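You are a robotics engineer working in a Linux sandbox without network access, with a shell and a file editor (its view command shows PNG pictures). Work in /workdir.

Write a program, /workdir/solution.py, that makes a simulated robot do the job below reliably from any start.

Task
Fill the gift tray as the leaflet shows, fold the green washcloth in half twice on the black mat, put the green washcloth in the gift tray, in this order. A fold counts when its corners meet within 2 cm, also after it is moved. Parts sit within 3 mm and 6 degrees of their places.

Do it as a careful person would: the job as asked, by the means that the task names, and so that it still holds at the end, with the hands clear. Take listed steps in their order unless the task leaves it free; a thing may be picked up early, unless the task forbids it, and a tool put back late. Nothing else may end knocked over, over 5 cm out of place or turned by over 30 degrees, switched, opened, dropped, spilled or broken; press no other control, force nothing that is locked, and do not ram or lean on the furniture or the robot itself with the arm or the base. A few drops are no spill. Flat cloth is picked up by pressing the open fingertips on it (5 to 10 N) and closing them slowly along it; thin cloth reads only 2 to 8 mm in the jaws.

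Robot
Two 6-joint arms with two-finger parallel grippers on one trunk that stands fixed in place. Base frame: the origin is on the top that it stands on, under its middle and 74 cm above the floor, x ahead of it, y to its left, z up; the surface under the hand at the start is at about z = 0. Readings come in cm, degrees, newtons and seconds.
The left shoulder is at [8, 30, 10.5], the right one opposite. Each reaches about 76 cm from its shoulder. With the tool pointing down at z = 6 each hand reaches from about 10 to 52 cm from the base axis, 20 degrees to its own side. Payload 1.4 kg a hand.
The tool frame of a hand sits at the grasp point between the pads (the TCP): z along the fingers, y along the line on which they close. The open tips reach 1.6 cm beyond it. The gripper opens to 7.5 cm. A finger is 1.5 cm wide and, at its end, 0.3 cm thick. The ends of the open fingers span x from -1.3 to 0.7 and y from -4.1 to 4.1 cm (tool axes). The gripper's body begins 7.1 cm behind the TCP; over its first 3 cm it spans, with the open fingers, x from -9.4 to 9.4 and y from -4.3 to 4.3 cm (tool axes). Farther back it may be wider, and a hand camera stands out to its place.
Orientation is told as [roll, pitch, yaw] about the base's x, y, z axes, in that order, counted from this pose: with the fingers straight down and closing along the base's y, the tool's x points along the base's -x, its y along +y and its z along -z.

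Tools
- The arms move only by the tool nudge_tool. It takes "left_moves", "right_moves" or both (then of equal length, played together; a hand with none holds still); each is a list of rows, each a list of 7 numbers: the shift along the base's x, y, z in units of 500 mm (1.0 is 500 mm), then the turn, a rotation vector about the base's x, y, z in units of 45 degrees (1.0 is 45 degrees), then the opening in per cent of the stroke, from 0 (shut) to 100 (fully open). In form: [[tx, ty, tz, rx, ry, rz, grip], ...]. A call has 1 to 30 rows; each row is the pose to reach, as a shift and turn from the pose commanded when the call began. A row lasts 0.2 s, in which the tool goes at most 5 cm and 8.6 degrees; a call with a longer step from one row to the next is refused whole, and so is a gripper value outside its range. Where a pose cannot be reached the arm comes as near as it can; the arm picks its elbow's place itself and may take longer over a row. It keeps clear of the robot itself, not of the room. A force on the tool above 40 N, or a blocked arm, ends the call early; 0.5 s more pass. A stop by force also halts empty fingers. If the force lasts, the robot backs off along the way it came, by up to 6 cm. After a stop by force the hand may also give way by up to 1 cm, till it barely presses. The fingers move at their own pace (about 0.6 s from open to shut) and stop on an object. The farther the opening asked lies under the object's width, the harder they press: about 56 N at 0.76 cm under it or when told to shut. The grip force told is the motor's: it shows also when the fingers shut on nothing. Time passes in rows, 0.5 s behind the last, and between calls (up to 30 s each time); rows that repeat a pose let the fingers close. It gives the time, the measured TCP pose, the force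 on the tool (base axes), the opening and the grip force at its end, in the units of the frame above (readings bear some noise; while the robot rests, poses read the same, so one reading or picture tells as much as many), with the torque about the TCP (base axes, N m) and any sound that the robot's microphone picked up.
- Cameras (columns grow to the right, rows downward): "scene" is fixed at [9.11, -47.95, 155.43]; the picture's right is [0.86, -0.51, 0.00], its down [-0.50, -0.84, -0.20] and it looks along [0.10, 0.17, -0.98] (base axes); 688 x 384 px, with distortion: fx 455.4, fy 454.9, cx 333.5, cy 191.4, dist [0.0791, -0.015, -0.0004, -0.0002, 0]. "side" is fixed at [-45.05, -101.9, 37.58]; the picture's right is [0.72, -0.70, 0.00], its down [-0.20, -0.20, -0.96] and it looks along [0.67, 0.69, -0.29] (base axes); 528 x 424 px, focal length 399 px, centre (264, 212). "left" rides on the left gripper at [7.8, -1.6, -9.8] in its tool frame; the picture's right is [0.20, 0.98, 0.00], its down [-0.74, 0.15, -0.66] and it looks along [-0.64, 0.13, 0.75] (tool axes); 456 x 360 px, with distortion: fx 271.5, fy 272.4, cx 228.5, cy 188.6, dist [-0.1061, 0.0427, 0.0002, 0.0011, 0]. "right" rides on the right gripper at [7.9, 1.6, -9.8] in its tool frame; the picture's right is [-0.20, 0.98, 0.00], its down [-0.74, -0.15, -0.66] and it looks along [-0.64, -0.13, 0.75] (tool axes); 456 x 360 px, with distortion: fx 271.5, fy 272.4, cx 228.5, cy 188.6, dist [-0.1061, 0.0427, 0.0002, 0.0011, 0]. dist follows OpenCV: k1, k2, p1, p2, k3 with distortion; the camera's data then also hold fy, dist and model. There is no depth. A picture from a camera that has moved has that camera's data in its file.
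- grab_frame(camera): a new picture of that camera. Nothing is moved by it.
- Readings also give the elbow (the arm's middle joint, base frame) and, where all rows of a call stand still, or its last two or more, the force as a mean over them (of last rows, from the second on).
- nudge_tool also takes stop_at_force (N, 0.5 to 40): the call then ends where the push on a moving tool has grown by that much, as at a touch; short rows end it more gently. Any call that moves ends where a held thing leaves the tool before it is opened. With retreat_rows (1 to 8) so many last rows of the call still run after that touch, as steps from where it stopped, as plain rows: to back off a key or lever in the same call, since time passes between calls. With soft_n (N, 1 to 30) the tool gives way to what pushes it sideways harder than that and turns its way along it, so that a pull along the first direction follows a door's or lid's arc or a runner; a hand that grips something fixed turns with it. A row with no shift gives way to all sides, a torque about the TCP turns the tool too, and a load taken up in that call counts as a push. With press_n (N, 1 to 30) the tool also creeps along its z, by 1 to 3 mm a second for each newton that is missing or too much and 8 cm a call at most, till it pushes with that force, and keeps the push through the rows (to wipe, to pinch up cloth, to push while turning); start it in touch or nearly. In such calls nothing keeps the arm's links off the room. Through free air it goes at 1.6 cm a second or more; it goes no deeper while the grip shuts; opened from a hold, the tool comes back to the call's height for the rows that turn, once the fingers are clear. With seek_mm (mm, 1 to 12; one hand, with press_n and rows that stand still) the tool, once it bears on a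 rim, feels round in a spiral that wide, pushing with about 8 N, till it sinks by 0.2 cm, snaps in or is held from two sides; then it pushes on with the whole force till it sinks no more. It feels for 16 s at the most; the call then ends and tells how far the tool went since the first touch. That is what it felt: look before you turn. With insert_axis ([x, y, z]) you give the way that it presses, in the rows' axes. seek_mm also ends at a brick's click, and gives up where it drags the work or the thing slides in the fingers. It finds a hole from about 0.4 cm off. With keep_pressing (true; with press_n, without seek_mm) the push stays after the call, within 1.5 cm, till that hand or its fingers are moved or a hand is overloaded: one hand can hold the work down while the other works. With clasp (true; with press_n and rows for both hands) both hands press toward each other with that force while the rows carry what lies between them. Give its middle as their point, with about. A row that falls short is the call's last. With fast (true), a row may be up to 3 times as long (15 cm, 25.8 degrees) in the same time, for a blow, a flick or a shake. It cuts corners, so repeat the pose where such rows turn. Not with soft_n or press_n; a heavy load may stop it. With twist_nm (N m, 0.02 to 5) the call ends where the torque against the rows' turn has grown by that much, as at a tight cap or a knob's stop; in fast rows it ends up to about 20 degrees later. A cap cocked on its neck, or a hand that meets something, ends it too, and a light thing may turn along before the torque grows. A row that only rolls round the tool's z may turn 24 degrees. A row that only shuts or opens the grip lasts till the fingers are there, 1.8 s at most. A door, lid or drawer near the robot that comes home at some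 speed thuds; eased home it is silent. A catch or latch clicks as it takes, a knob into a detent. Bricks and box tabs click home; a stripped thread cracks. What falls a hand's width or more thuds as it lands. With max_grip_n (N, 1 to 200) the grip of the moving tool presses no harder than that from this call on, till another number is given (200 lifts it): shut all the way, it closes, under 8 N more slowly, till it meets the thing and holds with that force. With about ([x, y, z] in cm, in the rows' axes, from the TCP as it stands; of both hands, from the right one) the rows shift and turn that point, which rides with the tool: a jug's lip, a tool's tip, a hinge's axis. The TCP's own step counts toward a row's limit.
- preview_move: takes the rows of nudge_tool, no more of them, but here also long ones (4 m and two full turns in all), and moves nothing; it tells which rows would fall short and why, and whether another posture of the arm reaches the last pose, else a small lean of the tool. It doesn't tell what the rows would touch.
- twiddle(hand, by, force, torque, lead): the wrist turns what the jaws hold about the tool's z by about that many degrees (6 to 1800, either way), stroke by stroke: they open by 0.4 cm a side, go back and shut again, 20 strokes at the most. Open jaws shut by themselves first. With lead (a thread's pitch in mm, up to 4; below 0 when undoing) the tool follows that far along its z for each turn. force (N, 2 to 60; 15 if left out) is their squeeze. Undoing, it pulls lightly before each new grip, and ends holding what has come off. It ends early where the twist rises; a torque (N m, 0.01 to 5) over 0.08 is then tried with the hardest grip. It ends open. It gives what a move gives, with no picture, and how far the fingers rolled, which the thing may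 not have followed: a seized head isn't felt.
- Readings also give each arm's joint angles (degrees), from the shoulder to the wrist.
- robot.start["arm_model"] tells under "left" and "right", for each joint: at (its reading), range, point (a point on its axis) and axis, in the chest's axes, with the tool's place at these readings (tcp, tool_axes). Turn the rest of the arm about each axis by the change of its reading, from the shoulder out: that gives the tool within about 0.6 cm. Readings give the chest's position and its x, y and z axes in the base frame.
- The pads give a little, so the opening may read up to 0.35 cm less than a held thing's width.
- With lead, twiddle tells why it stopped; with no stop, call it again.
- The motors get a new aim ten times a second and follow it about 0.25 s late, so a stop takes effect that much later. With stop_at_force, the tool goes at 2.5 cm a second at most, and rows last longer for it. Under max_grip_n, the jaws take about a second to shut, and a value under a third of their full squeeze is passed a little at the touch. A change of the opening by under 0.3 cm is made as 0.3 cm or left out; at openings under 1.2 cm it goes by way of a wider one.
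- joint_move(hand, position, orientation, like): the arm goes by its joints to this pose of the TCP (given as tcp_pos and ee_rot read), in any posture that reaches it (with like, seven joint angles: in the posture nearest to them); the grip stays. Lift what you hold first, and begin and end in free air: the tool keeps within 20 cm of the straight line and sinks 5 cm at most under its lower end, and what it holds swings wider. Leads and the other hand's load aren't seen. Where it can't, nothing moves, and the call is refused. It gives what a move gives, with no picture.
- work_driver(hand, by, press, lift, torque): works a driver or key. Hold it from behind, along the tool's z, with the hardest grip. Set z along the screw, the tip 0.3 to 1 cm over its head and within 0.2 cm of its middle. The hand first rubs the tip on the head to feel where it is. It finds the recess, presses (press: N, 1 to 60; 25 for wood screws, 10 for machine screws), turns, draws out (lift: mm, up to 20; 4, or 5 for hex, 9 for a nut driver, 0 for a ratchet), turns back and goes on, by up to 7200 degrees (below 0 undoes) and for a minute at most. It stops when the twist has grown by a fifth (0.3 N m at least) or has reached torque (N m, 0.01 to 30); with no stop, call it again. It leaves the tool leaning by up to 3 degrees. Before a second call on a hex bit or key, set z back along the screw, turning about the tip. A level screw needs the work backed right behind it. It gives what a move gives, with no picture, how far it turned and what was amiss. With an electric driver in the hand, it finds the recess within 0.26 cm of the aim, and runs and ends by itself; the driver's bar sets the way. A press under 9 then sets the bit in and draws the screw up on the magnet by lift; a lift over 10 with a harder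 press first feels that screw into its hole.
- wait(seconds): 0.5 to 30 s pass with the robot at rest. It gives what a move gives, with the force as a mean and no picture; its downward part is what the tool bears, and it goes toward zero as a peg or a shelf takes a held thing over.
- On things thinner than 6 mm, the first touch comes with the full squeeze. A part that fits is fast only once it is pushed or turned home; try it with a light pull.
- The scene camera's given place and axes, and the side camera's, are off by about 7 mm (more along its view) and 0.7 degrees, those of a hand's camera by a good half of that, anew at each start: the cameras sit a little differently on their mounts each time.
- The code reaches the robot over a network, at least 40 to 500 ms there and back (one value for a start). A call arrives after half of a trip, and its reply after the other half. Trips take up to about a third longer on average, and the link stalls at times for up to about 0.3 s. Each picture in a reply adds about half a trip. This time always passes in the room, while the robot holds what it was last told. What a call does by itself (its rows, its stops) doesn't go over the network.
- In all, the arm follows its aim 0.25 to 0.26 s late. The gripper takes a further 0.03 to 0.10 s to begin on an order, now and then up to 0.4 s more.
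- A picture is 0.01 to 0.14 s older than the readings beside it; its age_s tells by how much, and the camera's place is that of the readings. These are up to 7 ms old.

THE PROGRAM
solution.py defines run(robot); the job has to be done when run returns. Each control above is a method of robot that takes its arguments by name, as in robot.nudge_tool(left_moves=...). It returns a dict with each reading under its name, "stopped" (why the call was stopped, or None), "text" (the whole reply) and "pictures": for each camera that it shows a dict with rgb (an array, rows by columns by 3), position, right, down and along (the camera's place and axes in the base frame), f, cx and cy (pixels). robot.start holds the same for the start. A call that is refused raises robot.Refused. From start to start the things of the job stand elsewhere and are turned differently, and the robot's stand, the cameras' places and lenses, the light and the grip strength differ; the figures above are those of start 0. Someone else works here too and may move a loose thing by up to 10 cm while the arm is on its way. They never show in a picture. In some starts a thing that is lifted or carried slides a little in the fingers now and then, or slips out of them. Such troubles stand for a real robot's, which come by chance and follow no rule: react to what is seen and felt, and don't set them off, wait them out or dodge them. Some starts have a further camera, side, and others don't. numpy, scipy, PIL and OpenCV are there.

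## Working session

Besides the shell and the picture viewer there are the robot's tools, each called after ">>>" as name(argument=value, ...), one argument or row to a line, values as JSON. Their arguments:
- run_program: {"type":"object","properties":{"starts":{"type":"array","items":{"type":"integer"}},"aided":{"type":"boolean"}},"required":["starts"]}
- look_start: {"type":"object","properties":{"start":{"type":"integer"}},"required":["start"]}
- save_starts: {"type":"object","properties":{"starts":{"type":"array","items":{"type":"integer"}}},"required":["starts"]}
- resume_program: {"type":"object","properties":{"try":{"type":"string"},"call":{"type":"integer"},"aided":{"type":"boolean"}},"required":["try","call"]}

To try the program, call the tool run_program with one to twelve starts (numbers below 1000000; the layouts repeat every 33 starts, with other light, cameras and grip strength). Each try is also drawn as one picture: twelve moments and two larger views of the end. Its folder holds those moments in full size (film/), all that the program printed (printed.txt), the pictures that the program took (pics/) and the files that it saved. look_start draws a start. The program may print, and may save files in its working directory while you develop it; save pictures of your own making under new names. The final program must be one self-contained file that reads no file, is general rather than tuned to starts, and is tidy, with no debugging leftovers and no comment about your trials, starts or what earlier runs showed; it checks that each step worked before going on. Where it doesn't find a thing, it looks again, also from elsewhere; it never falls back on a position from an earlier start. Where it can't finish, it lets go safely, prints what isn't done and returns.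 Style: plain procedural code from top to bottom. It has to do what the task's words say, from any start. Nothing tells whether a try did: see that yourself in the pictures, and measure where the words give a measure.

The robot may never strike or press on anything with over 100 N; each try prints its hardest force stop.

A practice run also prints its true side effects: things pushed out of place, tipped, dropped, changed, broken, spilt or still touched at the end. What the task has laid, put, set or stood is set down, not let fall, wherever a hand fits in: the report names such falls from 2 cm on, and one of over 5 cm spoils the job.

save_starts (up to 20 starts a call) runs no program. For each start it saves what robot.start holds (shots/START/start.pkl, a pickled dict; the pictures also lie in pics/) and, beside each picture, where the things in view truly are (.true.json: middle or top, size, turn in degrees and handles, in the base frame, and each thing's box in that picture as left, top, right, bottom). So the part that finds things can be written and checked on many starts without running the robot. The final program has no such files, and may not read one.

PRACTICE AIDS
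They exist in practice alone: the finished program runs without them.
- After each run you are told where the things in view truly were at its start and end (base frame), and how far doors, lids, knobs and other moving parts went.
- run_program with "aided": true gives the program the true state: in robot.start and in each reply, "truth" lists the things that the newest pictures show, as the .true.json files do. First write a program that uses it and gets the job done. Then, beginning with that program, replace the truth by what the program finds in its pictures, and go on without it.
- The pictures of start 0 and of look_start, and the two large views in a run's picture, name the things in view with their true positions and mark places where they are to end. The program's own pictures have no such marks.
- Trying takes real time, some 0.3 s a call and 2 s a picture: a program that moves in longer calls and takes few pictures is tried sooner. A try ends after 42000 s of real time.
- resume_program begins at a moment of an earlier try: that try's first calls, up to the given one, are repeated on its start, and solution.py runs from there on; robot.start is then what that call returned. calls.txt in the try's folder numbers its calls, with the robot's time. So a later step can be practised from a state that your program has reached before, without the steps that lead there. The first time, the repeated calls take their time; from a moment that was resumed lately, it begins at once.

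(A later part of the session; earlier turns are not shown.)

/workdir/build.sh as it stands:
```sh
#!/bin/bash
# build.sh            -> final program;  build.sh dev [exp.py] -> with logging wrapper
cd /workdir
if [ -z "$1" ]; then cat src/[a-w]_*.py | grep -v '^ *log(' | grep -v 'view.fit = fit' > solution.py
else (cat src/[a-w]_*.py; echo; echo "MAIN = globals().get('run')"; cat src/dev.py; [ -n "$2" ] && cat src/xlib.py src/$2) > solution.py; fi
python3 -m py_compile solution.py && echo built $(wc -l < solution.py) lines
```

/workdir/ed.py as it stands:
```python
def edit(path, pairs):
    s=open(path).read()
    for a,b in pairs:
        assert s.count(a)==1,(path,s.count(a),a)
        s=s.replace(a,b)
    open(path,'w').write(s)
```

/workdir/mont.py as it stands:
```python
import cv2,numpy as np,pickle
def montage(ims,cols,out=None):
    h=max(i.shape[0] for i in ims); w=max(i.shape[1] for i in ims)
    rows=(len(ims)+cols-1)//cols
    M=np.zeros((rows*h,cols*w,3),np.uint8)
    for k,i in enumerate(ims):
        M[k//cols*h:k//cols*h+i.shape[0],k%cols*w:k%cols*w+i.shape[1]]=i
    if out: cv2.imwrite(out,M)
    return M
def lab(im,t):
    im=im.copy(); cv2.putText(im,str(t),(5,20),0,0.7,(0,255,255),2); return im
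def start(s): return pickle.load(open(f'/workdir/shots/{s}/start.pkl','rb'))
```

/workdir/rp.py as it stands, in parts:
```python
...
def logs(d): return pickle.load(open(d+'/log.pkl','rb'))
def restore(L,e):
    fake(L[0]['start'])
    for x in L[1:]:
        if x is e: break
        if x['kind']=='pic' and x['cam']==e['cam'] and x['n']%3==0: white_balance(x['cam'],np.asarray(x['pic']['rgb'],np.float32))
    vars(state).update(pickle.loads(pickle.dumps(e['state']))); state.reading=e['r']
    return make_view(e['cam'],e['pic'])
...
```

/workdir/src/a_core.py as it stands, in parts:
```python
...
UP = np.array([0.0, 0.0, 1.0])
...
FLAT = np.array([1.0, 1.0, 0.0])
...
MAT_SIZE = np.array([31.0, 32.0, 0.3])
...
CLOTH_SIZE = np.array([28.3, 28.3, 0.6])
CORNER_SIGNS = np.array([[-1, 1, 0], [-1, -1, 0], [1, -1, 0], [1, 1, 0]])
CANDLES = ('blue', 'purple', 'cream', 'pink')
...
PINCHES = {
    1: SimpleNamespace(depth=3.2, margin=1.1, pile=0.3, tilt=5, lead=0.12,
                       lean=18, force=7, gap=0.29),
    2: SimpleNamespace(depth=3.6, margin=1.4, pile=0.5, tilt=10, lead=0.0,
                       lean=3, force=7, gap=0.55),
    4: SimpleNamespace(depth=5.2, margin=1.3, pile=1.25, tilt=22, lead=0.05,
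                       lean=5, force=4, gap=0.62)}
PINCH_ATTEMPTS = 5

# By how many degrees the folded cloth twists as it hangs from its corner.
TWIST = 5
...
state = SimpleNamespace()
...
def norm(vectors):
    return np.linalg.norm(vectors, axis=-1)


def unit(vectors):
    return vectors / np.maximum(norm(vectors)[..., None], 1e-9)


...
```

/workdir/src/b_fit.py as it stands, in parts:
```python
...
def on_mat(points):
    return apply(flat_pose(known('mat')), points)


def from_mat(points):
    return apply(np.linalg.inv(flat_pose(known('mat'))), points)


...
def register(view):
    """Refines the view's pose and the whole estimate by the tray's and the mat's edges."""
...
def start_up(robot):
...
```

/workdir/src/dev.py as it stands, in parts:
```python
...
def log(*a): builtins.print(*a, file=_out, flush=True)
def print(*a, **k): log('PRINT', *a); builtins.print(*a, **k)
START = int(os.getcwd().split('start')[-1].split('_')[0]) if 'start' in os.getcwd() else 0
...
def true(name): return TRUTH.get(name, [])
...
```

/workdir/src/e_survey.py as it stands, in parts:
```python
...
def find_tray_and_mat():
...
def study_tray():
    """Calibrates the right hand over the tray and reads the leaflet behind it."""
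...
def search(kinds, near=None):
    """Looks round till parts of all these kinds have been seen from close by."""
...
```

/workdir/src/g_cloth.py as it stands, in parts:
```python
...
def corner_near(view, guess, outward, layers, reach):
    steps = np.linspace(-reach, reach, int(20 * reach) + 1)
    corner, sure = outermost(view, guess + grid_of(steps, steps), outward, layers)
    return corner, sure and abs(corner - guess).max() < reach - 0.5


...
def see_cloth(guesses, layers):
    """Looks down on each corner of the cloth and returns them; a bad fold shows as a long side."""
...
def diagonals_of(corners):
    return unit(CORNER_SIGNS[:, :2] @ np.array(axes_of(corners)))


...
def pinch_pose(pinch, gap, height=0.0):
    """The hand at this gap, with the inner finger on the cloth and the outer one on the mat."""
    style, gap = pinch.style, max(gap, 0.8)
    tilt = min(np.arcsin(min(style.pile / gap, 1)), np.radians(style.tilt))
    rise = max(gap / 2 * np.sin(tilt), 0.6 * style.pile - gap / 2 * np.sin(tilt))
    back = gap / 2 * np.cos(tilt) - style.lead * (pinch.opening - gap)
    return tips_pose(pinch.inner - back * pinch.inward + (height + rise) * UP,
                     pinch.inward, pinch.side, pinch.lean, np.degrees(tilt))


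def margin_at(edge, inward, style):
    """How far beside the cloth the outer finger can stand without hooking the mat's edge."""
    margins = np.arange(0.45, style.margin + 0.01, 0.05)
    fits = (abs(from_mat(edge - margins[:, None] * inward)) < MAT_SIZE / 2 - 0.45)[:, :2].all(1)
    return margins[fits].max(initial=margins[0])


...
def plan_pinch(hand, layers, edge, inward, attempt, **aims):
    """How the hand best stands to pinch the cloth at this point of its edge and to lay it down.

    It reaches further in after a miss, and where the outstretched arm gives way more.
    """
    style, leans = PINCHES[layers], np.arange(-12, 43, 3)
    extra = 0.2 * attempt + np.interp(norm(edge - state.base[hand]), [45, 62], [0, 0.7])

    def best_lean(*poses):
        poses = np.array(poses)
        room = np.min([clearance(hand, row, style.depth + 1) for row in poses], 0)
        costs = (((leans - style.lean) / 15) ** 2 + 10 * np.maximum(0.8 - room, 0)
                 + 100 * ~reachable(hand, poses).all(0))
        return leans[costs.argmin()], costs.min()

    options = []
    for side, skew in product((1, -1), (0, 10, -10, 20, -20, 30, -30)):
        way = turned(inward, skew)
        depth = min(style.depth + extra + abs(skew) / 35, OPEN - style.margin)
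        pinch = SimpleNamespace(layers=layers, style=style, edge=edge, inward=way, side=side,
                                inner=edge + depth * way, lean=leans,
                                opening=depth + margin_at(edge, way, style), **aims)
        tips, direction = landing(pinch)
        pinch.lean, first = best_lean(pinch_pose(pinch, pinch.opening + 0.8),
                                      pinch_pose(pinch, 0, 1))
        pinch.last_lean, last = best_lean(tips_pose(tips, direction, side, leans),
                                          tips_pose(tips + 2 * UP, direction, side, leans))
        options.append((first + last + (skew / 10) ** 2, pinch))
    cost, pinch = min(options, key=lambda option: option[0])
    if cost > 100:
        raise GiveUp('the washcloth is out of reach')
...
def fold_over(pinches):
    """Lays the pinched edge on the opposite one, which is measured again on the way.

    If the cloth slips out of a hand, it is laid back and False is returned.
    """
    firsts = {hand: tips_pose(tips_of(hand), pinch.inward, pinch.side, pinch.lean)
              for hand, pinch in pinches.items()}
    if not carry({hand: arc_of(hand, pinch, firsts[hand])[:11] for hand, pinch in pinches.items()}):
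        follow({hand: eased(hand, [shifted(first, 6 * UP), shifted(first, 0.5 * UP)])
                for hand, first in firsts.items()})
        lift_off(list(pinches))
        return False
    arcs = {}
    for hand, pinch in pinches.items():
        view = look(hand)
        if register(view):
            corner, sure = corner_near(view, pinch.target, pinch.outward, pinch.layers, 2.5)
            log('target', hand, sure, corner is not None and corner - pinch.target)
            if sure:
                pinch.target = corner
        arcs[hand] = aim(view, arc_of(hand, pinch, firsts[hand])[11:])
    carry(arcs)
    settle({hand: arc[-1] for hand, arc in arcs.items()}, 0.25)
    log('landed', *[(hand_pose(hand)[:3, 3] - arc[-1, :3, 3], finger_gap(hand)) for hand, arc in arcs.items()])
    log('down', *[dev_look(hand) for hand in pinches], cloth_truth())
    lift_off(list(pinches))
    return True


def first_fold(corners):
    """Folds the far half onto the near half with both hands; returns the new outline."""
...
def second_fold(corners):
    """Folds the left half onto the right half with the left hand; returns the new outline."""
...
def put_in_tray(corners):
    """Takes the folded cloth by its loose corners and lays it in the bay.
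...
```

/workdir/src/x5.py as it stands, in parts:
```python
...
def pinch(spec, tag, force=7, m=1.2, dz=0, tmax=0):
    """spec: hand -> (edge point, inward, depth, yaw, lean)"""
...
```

```bash
cd /workdir && cat > sm5.py <<'E'
# sm5.py RUNS: one line per second fold
import sys,re,glob,numpy as np
f=lambda a:' '.join('%4.1f'%x for x in np.ravel(a))
nums=lambda l:[float(x) for x in re.findall(r'-?\d+\.?\d*',l)]
for r in sys.argv[1:]:
  for d in sorted(glob.glob('runs/%s_*'%r),key=lambda d:int(d.split('start')[1].split('_')[0])):
    two=None;four=None;n=0;gaps=[]
    for l in open(d+'/out.txt'):
        if l.startswith('SEEN 2') and 'TRUE' in l: two=np.array(eval(l.split('TRUE')[1].split('f1')[0]))
        if l.startswith('SEEN 4') and 'TRUE' in l: four=np.array(eval(l.split('TRUE')[1].split('f1')[0])); seen=nums(l.split('TRUE')[0])[1:]; break
        if two is None: continue
        if l.startswith('pinched'): p=nums(l); n+=1; gaps=[]
        if l.startswith('#') and '| l' in l and n: gaps.append(float(re.search(r' g([\d.]+)',l.split('| l')[1]).group(1)))
        if l.startswith('target'): t=l.split(None,2)[2].strip()
        if l.startswith('landed'): g=nums(l)[3]; mid=gaps[0]
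    if four is None: continue
    print(r,'%4s'%d.split('start')[1],'F1',f((two[3]-two[0])[:2]),'p',f(p[:3]),'g %.2f %.2f %.2f'%(p[3],mid,g),'| c1',f((four[1]-two[1])[:2]),'|',' | '.join(f((four[k]-four[1])[:2]) for k in(2,3,0)),'| sides',f(seen[8:]),t,'' if n==1 else 'n=%d'%n)
E
python3 sm5.py 015 018 019 022
```

```text
015   21 F1 -0.2 -1.0 p -0.0  0.4  0.4 g 0.75 0.70 0.70 | c1  0.0  0.0 | -0.2 -0.5 | -0.5 -0.8 |  0.2  0.0 | sides 12.7 14.0 12.7 13.7 False [ 1.3 -0.3  0. ] 
015   22 F1 -0.1 -1.0 p -0.1  0.6  0.5 g 0.75 0.70 0.70 | c1  0.0  0.0 | -0.2 -0.4 | -0.3 -0.8 |  0.2 -0.1 | sides 12.7 13.7 13.0 13.7 False [ 1.54 -0.36  0.  ] 
015   25 F1  0.0 -0.8 p  0.2  0.5  0.5 g 0.77 0.70 0.70 | c1  0.0  0.0 | -0.4 -0.5 | -0.6 -1.1 | -0.2 -0.2 | sides 13.0 13.9 13.0 13.7 False [ 2.1 -0.2  0. ] 
015   27 F1  0.1 -0.9 p -0.1  0.6  0.4 g 0.68 0.66 0.68 | c1  0.0  0.0 | -0.4 -0.1 |  0.1 -1.0 |  0.1  0.0 | sides 12.9 13.3 13.2 13.9 False [ 2.3 -0.2  0. ] 
015   28 F1 -0.1 -0.9 p -0.2  0.6  0.4 g 0.74 0.70 0.74 | c1  0.0  0.0 | -0.1 -0.4 | -0.1 -0.9 |  0.5 -0.2 | sides 12.7 13.5 13.2 13.6 False [ 1.8 -0.3  0. ] 
015   30 F1  0.0 -0.8 p  0.1  0.5  0.4 g 0.74 0.68 0.68 | c1  0.0  0.0 | -0.3 -0.3 | -0.5 -0.5 |  0.0  0.2 | sides 12.6 13.9 13.0 13.7 False [ 2.2 -0.1  0. ] 
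015   31 F1 -0.1 -0.9 p  0.0  0.5  0.4 g 0.74 0.71 0.71 | c1  0.0  0.0 | -0.2 -0.2 | -0.2 -0.9 |  0.1  0.2 | sides 13.2 13.6 13.0 13.5 False [ 2.3 -0.2  0. ] 
015   32 F1 -0.1 -1.1 p  0.1  0.6  0.5 g 0.76 0.73 0.76 | c1  0.0  0.0 | -0.2 -0.2 | -0.3 -0.9 |  0.1 -0.1 | sides 13.0 13.7 12.9 13.4 False [ 2.06 -0.16  0.  ] 
015   46 F1 -0.3 -1.2 p -0.1  0.8  0.7 g 0.72 0.65 0.68 | c1  0.0  0.0 | -0.4  0.3 | -0.3 -0.5 |  0.5  0.9 | sides 14.2 13.4 13.5 13.1 False [ 1.87 -0.16  0.  ] 
018   23 F1  0.0 -1.0 p -0.1  0.5  0.4 g 0.76 0.72 0.74 | c1  0.0  0.0 |  0.0 -0.4 |  0.1 -1.1 |  0.4 -0.1 | sides 12.9 13.4 13.1 13.8 False [ 2.04 -0.26  0.  ] 
018   26 F1  0.1 -0.7 p -0.1  0.5  0.5 g 0.79 0.73 0.74 | c1  0.0  0.0 | -0.1 -0.2 |  0.0 -1.2 |  0.3 -0.1 | sides 12.9 13.5 13.0 13.8 False [ 1.3 -0.3  0. ] 
018   45 F1 -0.1 -0.9 p -0.1  0.6  0.6 g 0.84 0.72 0.72 | c1  0.0  0.0 | -0.2 -0.2 |  0.3 -1.0 |  0.5  0.2 | sides 12.7 13.5 13.3 13.3 False [ 1.  -0.3  0. ] 
018   55 F1  0.1 -1.2 p  0.0  0.4  0.5 g 0.65 0.60 0.60 | c1  0.0  0.0 |  0.1 -0.5 | -0.3 -0.9 |  0.3 -0.4 | sides 13.0 13.6 12.8 13.7 False [ 2.2 -0.3  0. ] 
018   56 F1  0.1 -0.9 p  0.0  0.6  0.4 g 0.72 0.68 0.70 | c1  0.0  0.0 | -0.2 -0.1 | -0.1 -1.0 |  0.1  0.1 | sides 12.9 13.6 13.0 13.7 False [ 1.9 -0.2  0. ] 
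018   57 F1 -0.5 -1.2 p -0.0  1.0  0.6 g 0.76 0.65 0.68 | c1  0.0  0.0 |  0.3  0.2 | -0.3 -0.5 |  0.4  0.7 | sides 13.9 13.7 13.2 13.3 False [ 1.5 -0.1  0. ] 
018   58 F1  0.0 -0.8 p -0.1  0.5  0.5 g 0.83 0.78 0.81 | c1  0.0 -0.1 | -0.1 -0.4 |  0.0 -0.9 |  0.3 -0.1 | sides 12.7 13.5 12.9 13.8 False [ 1.7 -0.1  0. ] 
018   60 F1 -0.1 -0.9 p  0.1  0.5  0.5 g 0.77 0.70 0.70 | c1  0.0  0.0 | -0.3 -0.1 | -0.4 -0.7 |  0.1  0.2 | sides 12.7 13.6 13.0 13.8 False [ 1.7 -0.3  0. ] 
018   61 F1 -0.3 -0.9 p -0.2  0.6  0.4 g 0.76 0.70 0.72 | c1  0.0  0.0 | -0.1 -0.2 | -0.1 -1.1 |  0.3 -0.1 | sides 12.9 13.5 13.1 13.8 False [ 1.56 -0.16  0.  ] 
018   65 F1 -0.1 -0.8 p -0.1  0.6  0.4 g 0.78 0.73 0.73 | c1  0.0  0.0 | -0.2 -0.2 | -0.3 -1.1 |  0.0  0.1 | sides 12.9 13.7 13.0 13.8 False [ 2.2 -0.1  0. ] 
019   45 F1 -0.1 -0.7 p -0.1  0.6  0.5 g 0.78 0.75 0.75 | c1  0.0  0.0 | -0.3 -0.2 |  0.0 -1.2 |  0.4 -0.2 | sides 13.0 13.3 13.0 13.8 False [ 1.  -0.3  0. ] 
019   59 F1  0.0 -0.8 p -0.1  0.5  0.5 g 0.79 0.73 0.76 | c1  0.0  0.0 | -0.3 -0.1 |  0.0 -0.9 |  0.2  0.1 | sides 12.9 13.4 13.0 13.8 False [ 1.74 -0.06  0.  ] 
019   62 F1 -0.2 -0.7 p -0.1  0.4  0.5 g 0.77 0.74 0.76 | c1  0.0  0.0 | -0.3 -0.3 | -0.5 -0.8 |  0.2  0.1 | sides 12.8 13.8 12.9 13.7 False [ 1.7 -0.3  0. ] 
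019   66 F1 -0.1 -0.9 p -0.0  0.4  0.6 g 0.59 0.56 0.56 | c1  0.0  0.0 | -0.4 -0.2 | -0.3 -0.8 |  0.2  0.0 | sides 12.8 13.5 13.1 13.8 False [ 1.2 -0.3  0. ] 
019   67 F1  0.1 -0.7 p -0.0  0.4  0.5 g 0.88 0.70 0.73 | c1  0.0  0.0 | -0.3 -0.2 |  0.0 -1.3 |  0.3 -0.2 | sides 13.1 13.5 13.0 13.8 False [ 1.7 -0.2  0. ] 
019   68 F1 -0.1 -0.9 p -0.1  0.6  0.4 g 0.81 0.75 0.75 | c1  0.0  0.0 | -0.1 -0.3 | -0.2 -0.9 |  0.2  0.0 | sides 12.8 13.4 13.0 13.7 False [ 2.  -0.1  0. ] 
019   70 F1 -0.2 -0.9 p -0.0  0.5  0.4 g 0.81 0.75 0.78 | c1  0.0 -0.1 | -0.3  0.0 | -0.4 -0.8 |  0.0  0.3 | sides 12.8 13.7 13.0 13.7 False [ 1.8 -0.   0. ] 
019   71 F1 -0.2 -1.0 p -0.0  0.5  0.5 g 0.74 0.70 0.70 | c1  0.0  0.0 | -0.4  0.0 | -0.2 -1.1 |  0.1  0.1 | sides 13.2 13.5 12.9 13.6 False [ 1.8 -0.1  0. ] 
019   72 F1  0.0 -0.9 p  0.1  0.5  0.5 g 0.71 0.69 0.69 | c1  0.0  0.0 | -0.5 -0.2 | -0.2 -1.0 |  0.0  0.0 | sides 12.8 13.4 13.2 13.7 False [ 1.6 -0.2  0. ] 
019   73 F1 -0.1 -1.0 p -0.1  0.4  0.5 g 0.62 0.56 0.56 | c1  0.0  0.0 | -0.3 -0.5 |  0.1 -1.1 |  0.7 -0.5 | sides 12.6 13.7 12.9 13.8 False [ 0.74 -0.46  0.  ] 
019   74 F1 -0.2 -1.0 p  0.0  0.6  0.4 g 0.78 0.73 0.74 | c1  0.0  0.0 | -0.3 -0.2 | -0.2 -1.0 |  0.0 -0.1 | sides 13.1 13.6 13.0 13.4 False [ 1.66 -0.16  0.  ] 
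019   75 F1 -0.2 -0.8 p  0.0  0.6  0.4 g 0.81 0.77 0.79 | c1  0.1  0.0 | -0.3 -0.3 | -0.1 -0.9 |  0.2  0.0 | sides 12.8 13.5 12.9 13.7 False [ 1.8 -0.3  0. ] 
022   79 F1 -0.2 -0.8 p -0.1  0.8  0.6 g 0.84 0.70 0.70 | c1  0.0  0.0 | -0.7  0.4 | -0.2 -0.6 |  0.1  0.4 | sides 13.6 13.2 13.6 13.7 False [ 2.26 -0.06  0.  ] 
022   85 F1 -0.7 -1.6 p  0.1  1.0  0.7 g 0.88 0.70 0.78 | c1 -0.1  0.1 | -0.6  0.0 | -1.1 -0.6 |  0.0  0.1 | sides 13.5 13.7 13.3 13.3 False [1.7 0.1 0. ] 
022   90 F1 -0.3 -1.4 p -0.0  0.8  0.6 g 0.75 0.65 0.68 | c1  0.0  0.0 |  0.4  0.5 |  0.1 -0.4 |  0.9  0.8 | sides 14.1 13.2 13.5 13.3 False [1.45 0.14 0.  ] 
022  112 F1 -1.2 -1.3 p  0.0  0.8  0.6 g 0.88 0.62 0.64 | c1  0.0  0.0 |  0.1 -0.3 | -0.4 -0.6 |  0.5 -0.1 | sides 13.1 13.5 12.8 13.5 False False n=2
022  118 F1 -0.1 -1.0 p -0.1  0.6  0.5 g 0.81 0.73 0.73 | c1  0.0  0.0 | -2.9  0.2 | -2.8 -0.6 | -2.4  0.2 | sides 13.6 14.2 12.8 14.6 False [ 1.6 -0.1  0. ] 
022  123 F1  0.4 -0.9 p -0.1  0.5  0.6 g 0.84 0.74 0.74 | c1  0.0  0.0 |  0.0  0.2 |  0.2 -0.7 |  0.4 -0.1 | sides 13.4 13.4 12.6 13.2 False [1.05 0.04 0.  ] 
022  145 F1 -0.4 -1.1 p -0.0  0.6  0.6 g 0.84 0.73 0.73 | c1  0.0  0.0 | -0.7  0.0 | -1.0 -0.2 | -0.5  0.4 | sides 13.2 13.9 12.9 13.5 False [ 1.9 -0.3  0. ] 
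022  151 F1 -0.3 -1.6 p -0.1  0.9  0.6 g 0.77 0.40 0.42 | c1  0.0  0.0 |  0.3 -0.4 | -0.3  0.4 | -0.2  1.3 | sides 13.9 11.8 14.2 13.4 False [ 1.77 -0.36  0.  ] 
022  156 F1  0.0 -0.8 p -0.0  0.7  0.6 g 0.70 0.58 0.58 | c1  0.0  0.1 | -0.4 -0.2 | -0.1 -1.0 |  0.4 -0.2 | sides 13.5 12.4 13.6 13.8 False [ 1.8 -0.   0. ] 
022  178 F1 -0.4 -1.4 p  0.1  0.8  0.6 g 0.84 0.64 0.64 | c1  0.0  0.0 | -0.4 -0.6 | -0.4 -0.8 |  0.0  0.1 | sides 13.8 13.6 13.3 13.5 False [ 1.47 -0.26  0.  ] 
022  184 F1 -0.4 -1.3 p -0.1  1.1  0.9 g 0.60 0.45 0.47 | c1 -0.2  0.2 | -0.7  0.1 | -0.5 -1.4 | -0.2 -0.2 | sides 13.9 13.7 13.2 13.6 False [1.8 0.4 0. ] 
022  189 F1  0.1 -0.9 p -0.1  0.7  0.6 g 0.82 0.70 0.70 | c1  0.0  0.0 |  0.2  0.4 |  0.0 -0.5 |  0.2  0.8 | sides 14.0 13.1 13.6 13.2 False [1.85 0.24 0.  ] 
```

```bash
cd /workdir && cat off.py rp.py | head -80
```

```text
# offline helpers: loads the sources into one namespace
import glob,pickle,sys,time
from mont import montage,lab,start
for f in sorted(glob.glob('/workdir/src/[a-z]_*.py')): exec(compile(open(f).read(),f,'exec'))
np.set_printoptions(precision=2,suppress=True,linewidth=200)
def fake(st): start_up(SimpleNamespace(start=st))
def draw(view,outl=(),scale=1,hid=True):
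    im=np.clip(view.rgb[...,::-1],0,255).astype(np.uint8).copy()
    if hid:
        c,_=cv2.findContours(view.hidden,cv2.RETR_LIST,cv2.CHAIN_APPROX_NONE); cv2.drawContours(im,c,-1,(255,0,255),1)
    im=cv2.resize(im,None,fx=scale,fy=scale,interpolation=cv2.INTER_CUBIC)
    for P in outl:
        for a in (pixels_of(view,P)+.5)*scale-.5:
            if abs(a).max()<5000: cv2.circle(im,(int(a[0]*16),int(a[1]*16)),14,(0,255,255),-1,cv2.LINE_AA,4)
    return im
def fixtures(view):
    T,M=flat_pose(known('tray')),flat_pose(known('mat'))
    return [placed(T,tray_outline(apply(np.linalg.inv(T),view.pose[:3,3])))[:,0],placed(M,box_edge(MAT_SIZE,apply(np.linalg.inv(M),view.pose[:3,3]),BRIGHTER))[:,0]]
from off import *
import re
def logs(d): return pickle.load(open(d+'/log.pkl','rb'))
def restore(L,e):
    fake(L[0]['start'])
    for x in L[1:]:
        if x is e: break
        if x['kind']=='pic' and x['cam']==e['cam'] and x['n']%3==0: white_balance(x['cam'],np.asarray(x['pic']['rgb'],np.float32))
    vars(state).update(pickle.loads(pickle.dumps(e['state']))); state.reading=e['r']
    return make_view(e['cam'],e['pic'])
def pics(L,who,cam='right'): return [e for e in L if e['kind']=='pic' and e['cam']==cam and re.search(who,e['who']+' #%d '%e['n'])]
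def up(im): return im[::-1,::-1].copy()
```

```bash
cd /workdir && cat src/e_survey.py && sed -n '/^def fill_tray/,$p' src/f_parts.py
```

```text
# ---------------------------------------------------------------- looking round

def in_tray(point):
    return bool(to_box(point, *obstacles()['tray']) < 0.5)


def tray_yaw():
    return np.degrees(known('tray')[2])


def look_from(hand, pose):
    """Takes the open hand to this pose, or near it, and returns its picture."""
    travel({hand: eased(hand, [pose])[0]}, OPEN)
    view = look(hand)
    view.registered = register(view)
    return view


def find_tray_and_mat():
    views = [make_view(camera, picture) for camera, picture in state.reading['pictures'].items()]
    for view in views:
        if view.camera in SIDE:
            register_fingers(view)
    views = [view for view in views if view.camera == 'scene']
    for yaw in (45, -30, 0, None):
        places = find_patch(views, 'wood', TRAY_SIZE), find_patch(views, 'cloth', CLOTH_SIZE)
        if all(place is not None for place in places):
            state.estimate[SLOT['tray']], state.estimate[SLOT['mat']] = places
            register(views[0])
            return
        if yaw is None:
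            raise GiveUp('the tray or the washcloth is not to be seen')
        travel({hand: tool_pose(state.base[hand] + 22 * along_yaw(yaw * side) + 6 * UP,
                                yaw * side, 15) for hand, side in SIDE.items()})
        views = [look('scene')] + [look(hand) for hand in SIDE] + views[1:]


def read_leaflet(view):
    """Finds the leaflet by its drawing of the tray from above; returns the candles, far to near."""
    sheet = small_pose([0, 0, 0, 0, -LEAFLET_SLOPE, 0])
    ring = np.array([[x, y, 0] for x in (-1, 0, 1) for y in (-1, 0, 1) if x or y])
    marks = np.vstack([RECESSES * FLAT, ring * [10, 8, 0] + [0, 4, 0], ring * [14.2, 16.2, 0]])
    marks = apply(sheet, DRAWING_CENTRE + DRAWING_SCALE * marks)
    wood, *colours = (cv2.GaussianBlur(paint(view, name), (0, 0), 2) * (1 - view.hidden)
                      for name in ('wood',) + CANDLES)
    places = on_tray(nearby(np.array([35.0, 0, 0]), 25, 141))
    best_score, sure = 1.0, False
    for turn in known('tray')[2] + np.radians(np.arange(-10, 11, 5)):
        pixels = pixels_of(view, places[:, None] + apply(flat_pose([0, 0, turn]), marks))
        discs, brown = sample(np.dstack(colours), pixels[:, :4]), sample(wood, pixels[:, 4:])
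        for ranks in permutations(range(4)):
            matches = discs[:, range(4), ranks]
            scores = brown[:, :8].mean(1) - brown[:, 8:].mean(1) + matches.mean(1)
            best = scores.argmax()
            if scores[best] > best_score:
                best_score, sure = scores[best], np.sort(matches[best])[1] > 0.3
                order, place = [CANDLES[rank] for rank in ranks], np.r_[places[best, :2], turn]
    if not sure:
        return None
    drawing, into_camera = sheet @ translation(DRAWING_CENTRE), np.linalg.inv(view.pose)
    outline = placed(drawing, box_edge(DRAWING_SCALE * TRAY_SIZE * FLAT, UP, LESS_BROWN))
    fit = fit_outline(view, lambda values: placed(into_camera @ flat_pose(values), outline),
                      place, np.diag(np.square(PLACE_DOUBT)), (8, 5, 3, 2))
    state.leaflet = flat_pose(fit.values) @ sheet
    return order


def study_tray():
    """Calibrates the right hand over the tray and reads the leaflet behind it."""
    order = None
    looks = [([-4, -3, 13], 35, 5), ([-3, -7, 14], -5, 18), ([0, -3, 12], -45, 8),
             ([2, -7, 15], 5, 22), ([-6, -9, 13], -10, 15), ([3, -3, 13], -20, 25)]
    for count, (place, yaw, lean) in enumerate(looks):
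        view = look_from('right', tool_pose(on_tray(place), tray_yaw() + yaw, lean))
        if view.registered:
            order = order or read_leaflet(view)
        if order and count >= 2:
            return order
    raise GiveUp('the leaflet cannot be read')


def vantage(spot, turn=0.0):
    """A pose from which the right hand's camera sees this spot well; a near one, from the side."""
    yaw = heading('right', spot)
    distance = norm((spot - state.base['right'])[:2])
    place = state.base['right'] * FLAT + np.clip(distance - 4, 19, 53) * along_yaw(yaw)
    return tool_pose(place + 13 * UP, yaw + turn + np.interp(distance, [13, 16], [70, 0]),
                     np.interp(distance, [15, 25, 45, 60], [-12, 0, 5, 25]))


def beside_tray(spot, left=-9, right=-44):
    return spot[0] > TABLE_BACK and right < from_tray(spot)[1] < left


def ring_spots(first):
    """Spots on rings round the right arm, from this angle on."""
    rings = [radius * along_yaw(np.arange(first, 131, min(24, 800 / radius))[::way])
             for radius, way in ((34, -1), (17, 1), (50, -1), (62, 1))]
    return np.vstack(rings) + state.base['right'] * FLAT


def loose_parts(kind):
    return [part for part in state.parts if part.kind == kind and part.loose and part.blur < SURE]


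def search(kinds, near=None):
    """Looks round till parts of all these kinds have been seen from close by."""
    spots = [spot for spot in ring_spots(-130) if beside_tray(spot)]
    spots += [spot for spot in ring_spots(-121) if beside_tray(spot, 15)]
    if near is not None:
        spots = [near, on_tray(BAY_CENTRE)] + sorted(spots, key=lambda spot: norm(spot - near))
    visited = []
    while True:
        missing = [kind for kind in kinds if len(loose_parts(kind)) < kinds.count(kind)]
        hints = [part.foot for part in state.parts if part.kind in missing and part.blur >= SURE
                 and beside_tray(part.foot, 15)
                 and all(norm(part.foot - spot) > 3 for spot in visited)]
        if not missing or not spots:
            return not missing
        visited.append(hints[0] if hints else spots.pop(0))
        poses = eased('right', [vantage(visited[-1], turn) for turn in (0, 25, -25)])
        free = clearance('right', poses, OPEN) > 1.0
        if free.any():
            view = look_from('right', poses[free.argmax()])
            notice(view)
            if near is not None and in_tray(visited[-1]) and not loose_parts(missing[0]):
                notice_in_bay(view, missing[0])


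def fill_tray():
    order = study_tray()
    search(['glass'] * len(RECESSES) + order)
    for kinds in (['glass'] * len(RECESSES), order):
        for recess, kind in enumerate(kinds):
            seat(kind, recess)
```

```bash
cd /workdir && cat > t73.py <<'E'
# mid-fold target measure with several windows against the truth
from rp import *
import glob
for d in sorted(glob.glob('runs/022_*'))+sorted(glob.glob('runs/019_*'))[:6]:
    L=logs(d); s=int(d.split('start')[1]); TM=np.array([29.8,1.5+30*(s%33 in(13,19,24)),0])
    es=[e for e in L if e['kind']=='pic' and e['who'].startswith('fold_over') ]
    seen=[e for e in L if e['kind']=='pic' and e['truth'] and any(t['name']=='green washcloth' for t in e['truth'])]
    c0=np.array([t for t in seen[0]['truth'] if t['name']=='green washcloth'][0]['own_corners'])
    o=[]
    for e in es:
        first='first_fold' in e['who']
        if not first: continue
        v=restore(L,e); ok=register(v)
        k=0 if e['cam']=='left' else 1
        tr=np.array([t for t in e['truth'] if t['name']=='green washcloth'][0]['own_corners'])
        g=on_mat((c0-TM)*FLAT+.3*UP)
        r=[]
        for reach in(2.5,3.5,4.5):
            c,sure=corner_near(v,g[k],diagonals_of(g)[k],1,reach)
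            r.append('%s %s'%('TF'[not sure],None if c is None else (from_mat(c)+TM-tr[k])[:2].round(1)))
        o.append('%s drag %.1f: '%(e['cam'][0],(tr[k]-c0[k])[0])+' '.join(r))
    print(s,' || '.join(o))
E
python3 t73.py
```

```text
112 l drag 0.2: T [-0.  0.] T [-0.  0.] T [-0.  0.] || r drag 1.3: T [-0.  0.] T [-0.  0.] T [-0.  0.]
118 l drag 0.1: T [ 0. -0.] T [ 0. -0.] T [ 0. -0.] || r drag 2.3: F None T [-0.   0.1] T [-0.   0.1]
123 l drag 0.0: T [-0.  0.] T [-0.  0.] T [-0.  0.] || r drag 0.6: T [-0.1 -0. ] T [-0.1 -0. ] T [-0.1 -0. ]
145 l drag 0.1: T [-0.  0.] T [-0.  0.] T [-0.  0.] || r drag 1.3: T [-0. -0.] T [-0. -0.] T [-0. -0.]
151 l drag 0.3: T [0.  0.1] T [0.  0.1] T [0.  0.1] || r drag 1.3: T [-0. -0.] T [-0. -0.] T [-0. -0.]
156 l drag 0.1: T [0.  0.1] T [0.  0.1] T [0.  0.1] || r drag 0.9: T [-0. -0.] T [-0. -0.] T [-0. -0.]
178 l drag 0.4: T [-0.1  0.1] T [-0.1  0.1] T [-0.1  0.1] || r drag 1.0: T [-0. -0.] T [-0. -0.] T [-0. -0.]
184 l drag 0.3: T [-0.   0.1] T [-0.   0.1] T [-0.   0.1] || r drag 1.5: T [-0. -0.] T [-0. -0.] T [-0. -0.]
189 l drag 0.0: T [0.1 0.1] T [0.1 0.1] T [0.1 0.1] || r drag 1.0: T [-0.1 -0. ] T [-0.1 -0. ] T [-0.1 -0. ]
79 l drag 0.1: T [0.  0.1] T [0.  0.1] T [0.  0.1] || r drag 1.0: T [-0.  0.] T [-0.  0.] T [-0.  0.]
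85 l drag 0.2: T [-0.   0.1] T [-0.   0.1] T [-0.   0.1] || r drag 1.7: T [-0. -0.] T [-0. -0.] T [-0. -0.]
90 l drag 0.5: T [-0.1 -0. ] T [-0.1 -0. ] T [-0.1 -0. ] || r drag 0.6: T [-0. -0.] T [-0. -0.] T [-0. -0.]
45 l drag 0.6: T [-0.1  0. ] T [-0.1  0. ] T [-0.1  0. ] || r drag 0.4: T [-0.1 -0.1] T [-0.1 -0.1] T [-0.1 -0.1]
59 l drag 0.6: T [-0. -0.] T [-0. -0.] T [-0. -0.] || r drag 0.4: T [-0. -0.] T [-0. -0.] T [-0. -0.]
62 l drag 0.7: T [-0. -0.] T [-0. -0.] T [-0. -0.] || r drag 0.4: T [-0. -0.] T [-0. -0.] T [-0. -0.]
66 l drag 0.3: T [-0.  0.] T [-0.  0.] T [-0.  0.] || r drag 0.5: T [-0.   0.1] T [-0.   0.1] T [-0.   0.1]
67 l drag 0.4: T [-0.  0.] T [-0.  0.] T [-0.  0.] || r drag 0.4: T [-0. -0.] T [-0. -0.] T [-0. -0.]
68 l drag 0.4: T [-0. -0.] T [-0. -0.] T [-0. -0.] || r drag 0.6: T [-0.   0.1] T [-0.   0.1] T [-0.   0.1]
```

```bash
cd /workdir && cp -r src src_bak_ctx11 && python3 - <<'E'
from ed import edit
edit('src/g_cloth.py', [
("    back = gap / 2 * np.cos(tilt) - style.lead * (pinch.opening - gap)\n",
 "    back = gap / 2 * np.cos(tilt) - pinch.lead * (pinch.opening - gap)\n"),
("""    It reaches further in after a miss, and where the outstretched arm gives way more.
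    \"\"\"
    style, leans = PINCHES[layers], np.arange(-12, 43, 3)
    extra = 0.2 * attempt + np.interp(norm(edge - state.base[hand]), [45, 62], [0, 0.7])
""",
"""    It reaches further in after a miss, and where the outstretched arm gives way more.
    \"\"\"
    style, leans = PINCHES[layers], np.arange(-12, 43, 3)
    outward = (edge - state.base[hand]) * FLAT
    stretch = np.interp(norm(outward), [45, 62], [0, 1])
    extra = 0.2 * attempt + STRETCH_DEPTH * stretch
"""),
("""                                opening=depth + margin_at(edge, way, style), **aims)
""",
"""                                lead=style.lead + STRETCH_LEAD * stretch - SPLAY * unit(outward) @ way,
                                opening=depth + margin_at(edge, way, style), **aims)
"""),
("pinch.outward, pinch.layers, 2.5)", "pinch.outward, pinch.layers, 4)"),
])
edit('src/a_core.py', [
("tilt=5, lead=0.12,", "tilt=5, lead=0.055,"),
("tilt=10, lead=0.0,", "tilt=10, lead=0.05,"),
("tilt=22, lead=0.05,", "tilt=22, lead=0.11,"),
("PINCH_ATTEMPTS = 5\n", "PINCH_ATTEMPTS = 5\nSPLAY, STRETCH_LEAD, STRETCH_DEPTH = 0.07, 0.0, 0.7\n"),
])
E
cat > src/x11.py <<'E'
def cloth_only(robot):
    start_up(robot)
    find_tray_and_mat(); study_tray()
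    state.parts[:] = []
    for kind in ('glass',) + CANDLES:
        for t in true('votive glass' if kind == 'glass' else kind + ' votive candle'):
            state.parts.append(SimpleNamespace(kind=kind, foot=np.r_[t['centre'][:2], 0], axis=UP, loose=True, blur=0))
    put_in_tray(second_fold(first_fold(see_cloth(on_mat(CORNER_SIGNS * CLOTH_SIZE / 2 + UP * MAT_SIZE[2]), 1))))
def splay(value):
    global SPLAY
    SPLAY = value
    for k, lead, dot in ((1, .12, -.92), (2, 0, .7), (4, .05, .86)): PINCHES[k].lead = lead + value * dot
def MAIN(robot):
    global STRETCH_LEAD, STRETCH_DEPTH
    n = START // 33 % 4
    splay((.07, .14)[n % 2])
    STRETCH_LEAD, STRETCH_DEPTH = ((.12, .7), (.2, .35))[n // 2]
    log('VARIANT', SPLAY, STRETCH_LEAD, STRETCH_DEPTH)
    cloth_only(robot)
E
./build.sh dev x11.py
```

```text
built 2157 lines
```

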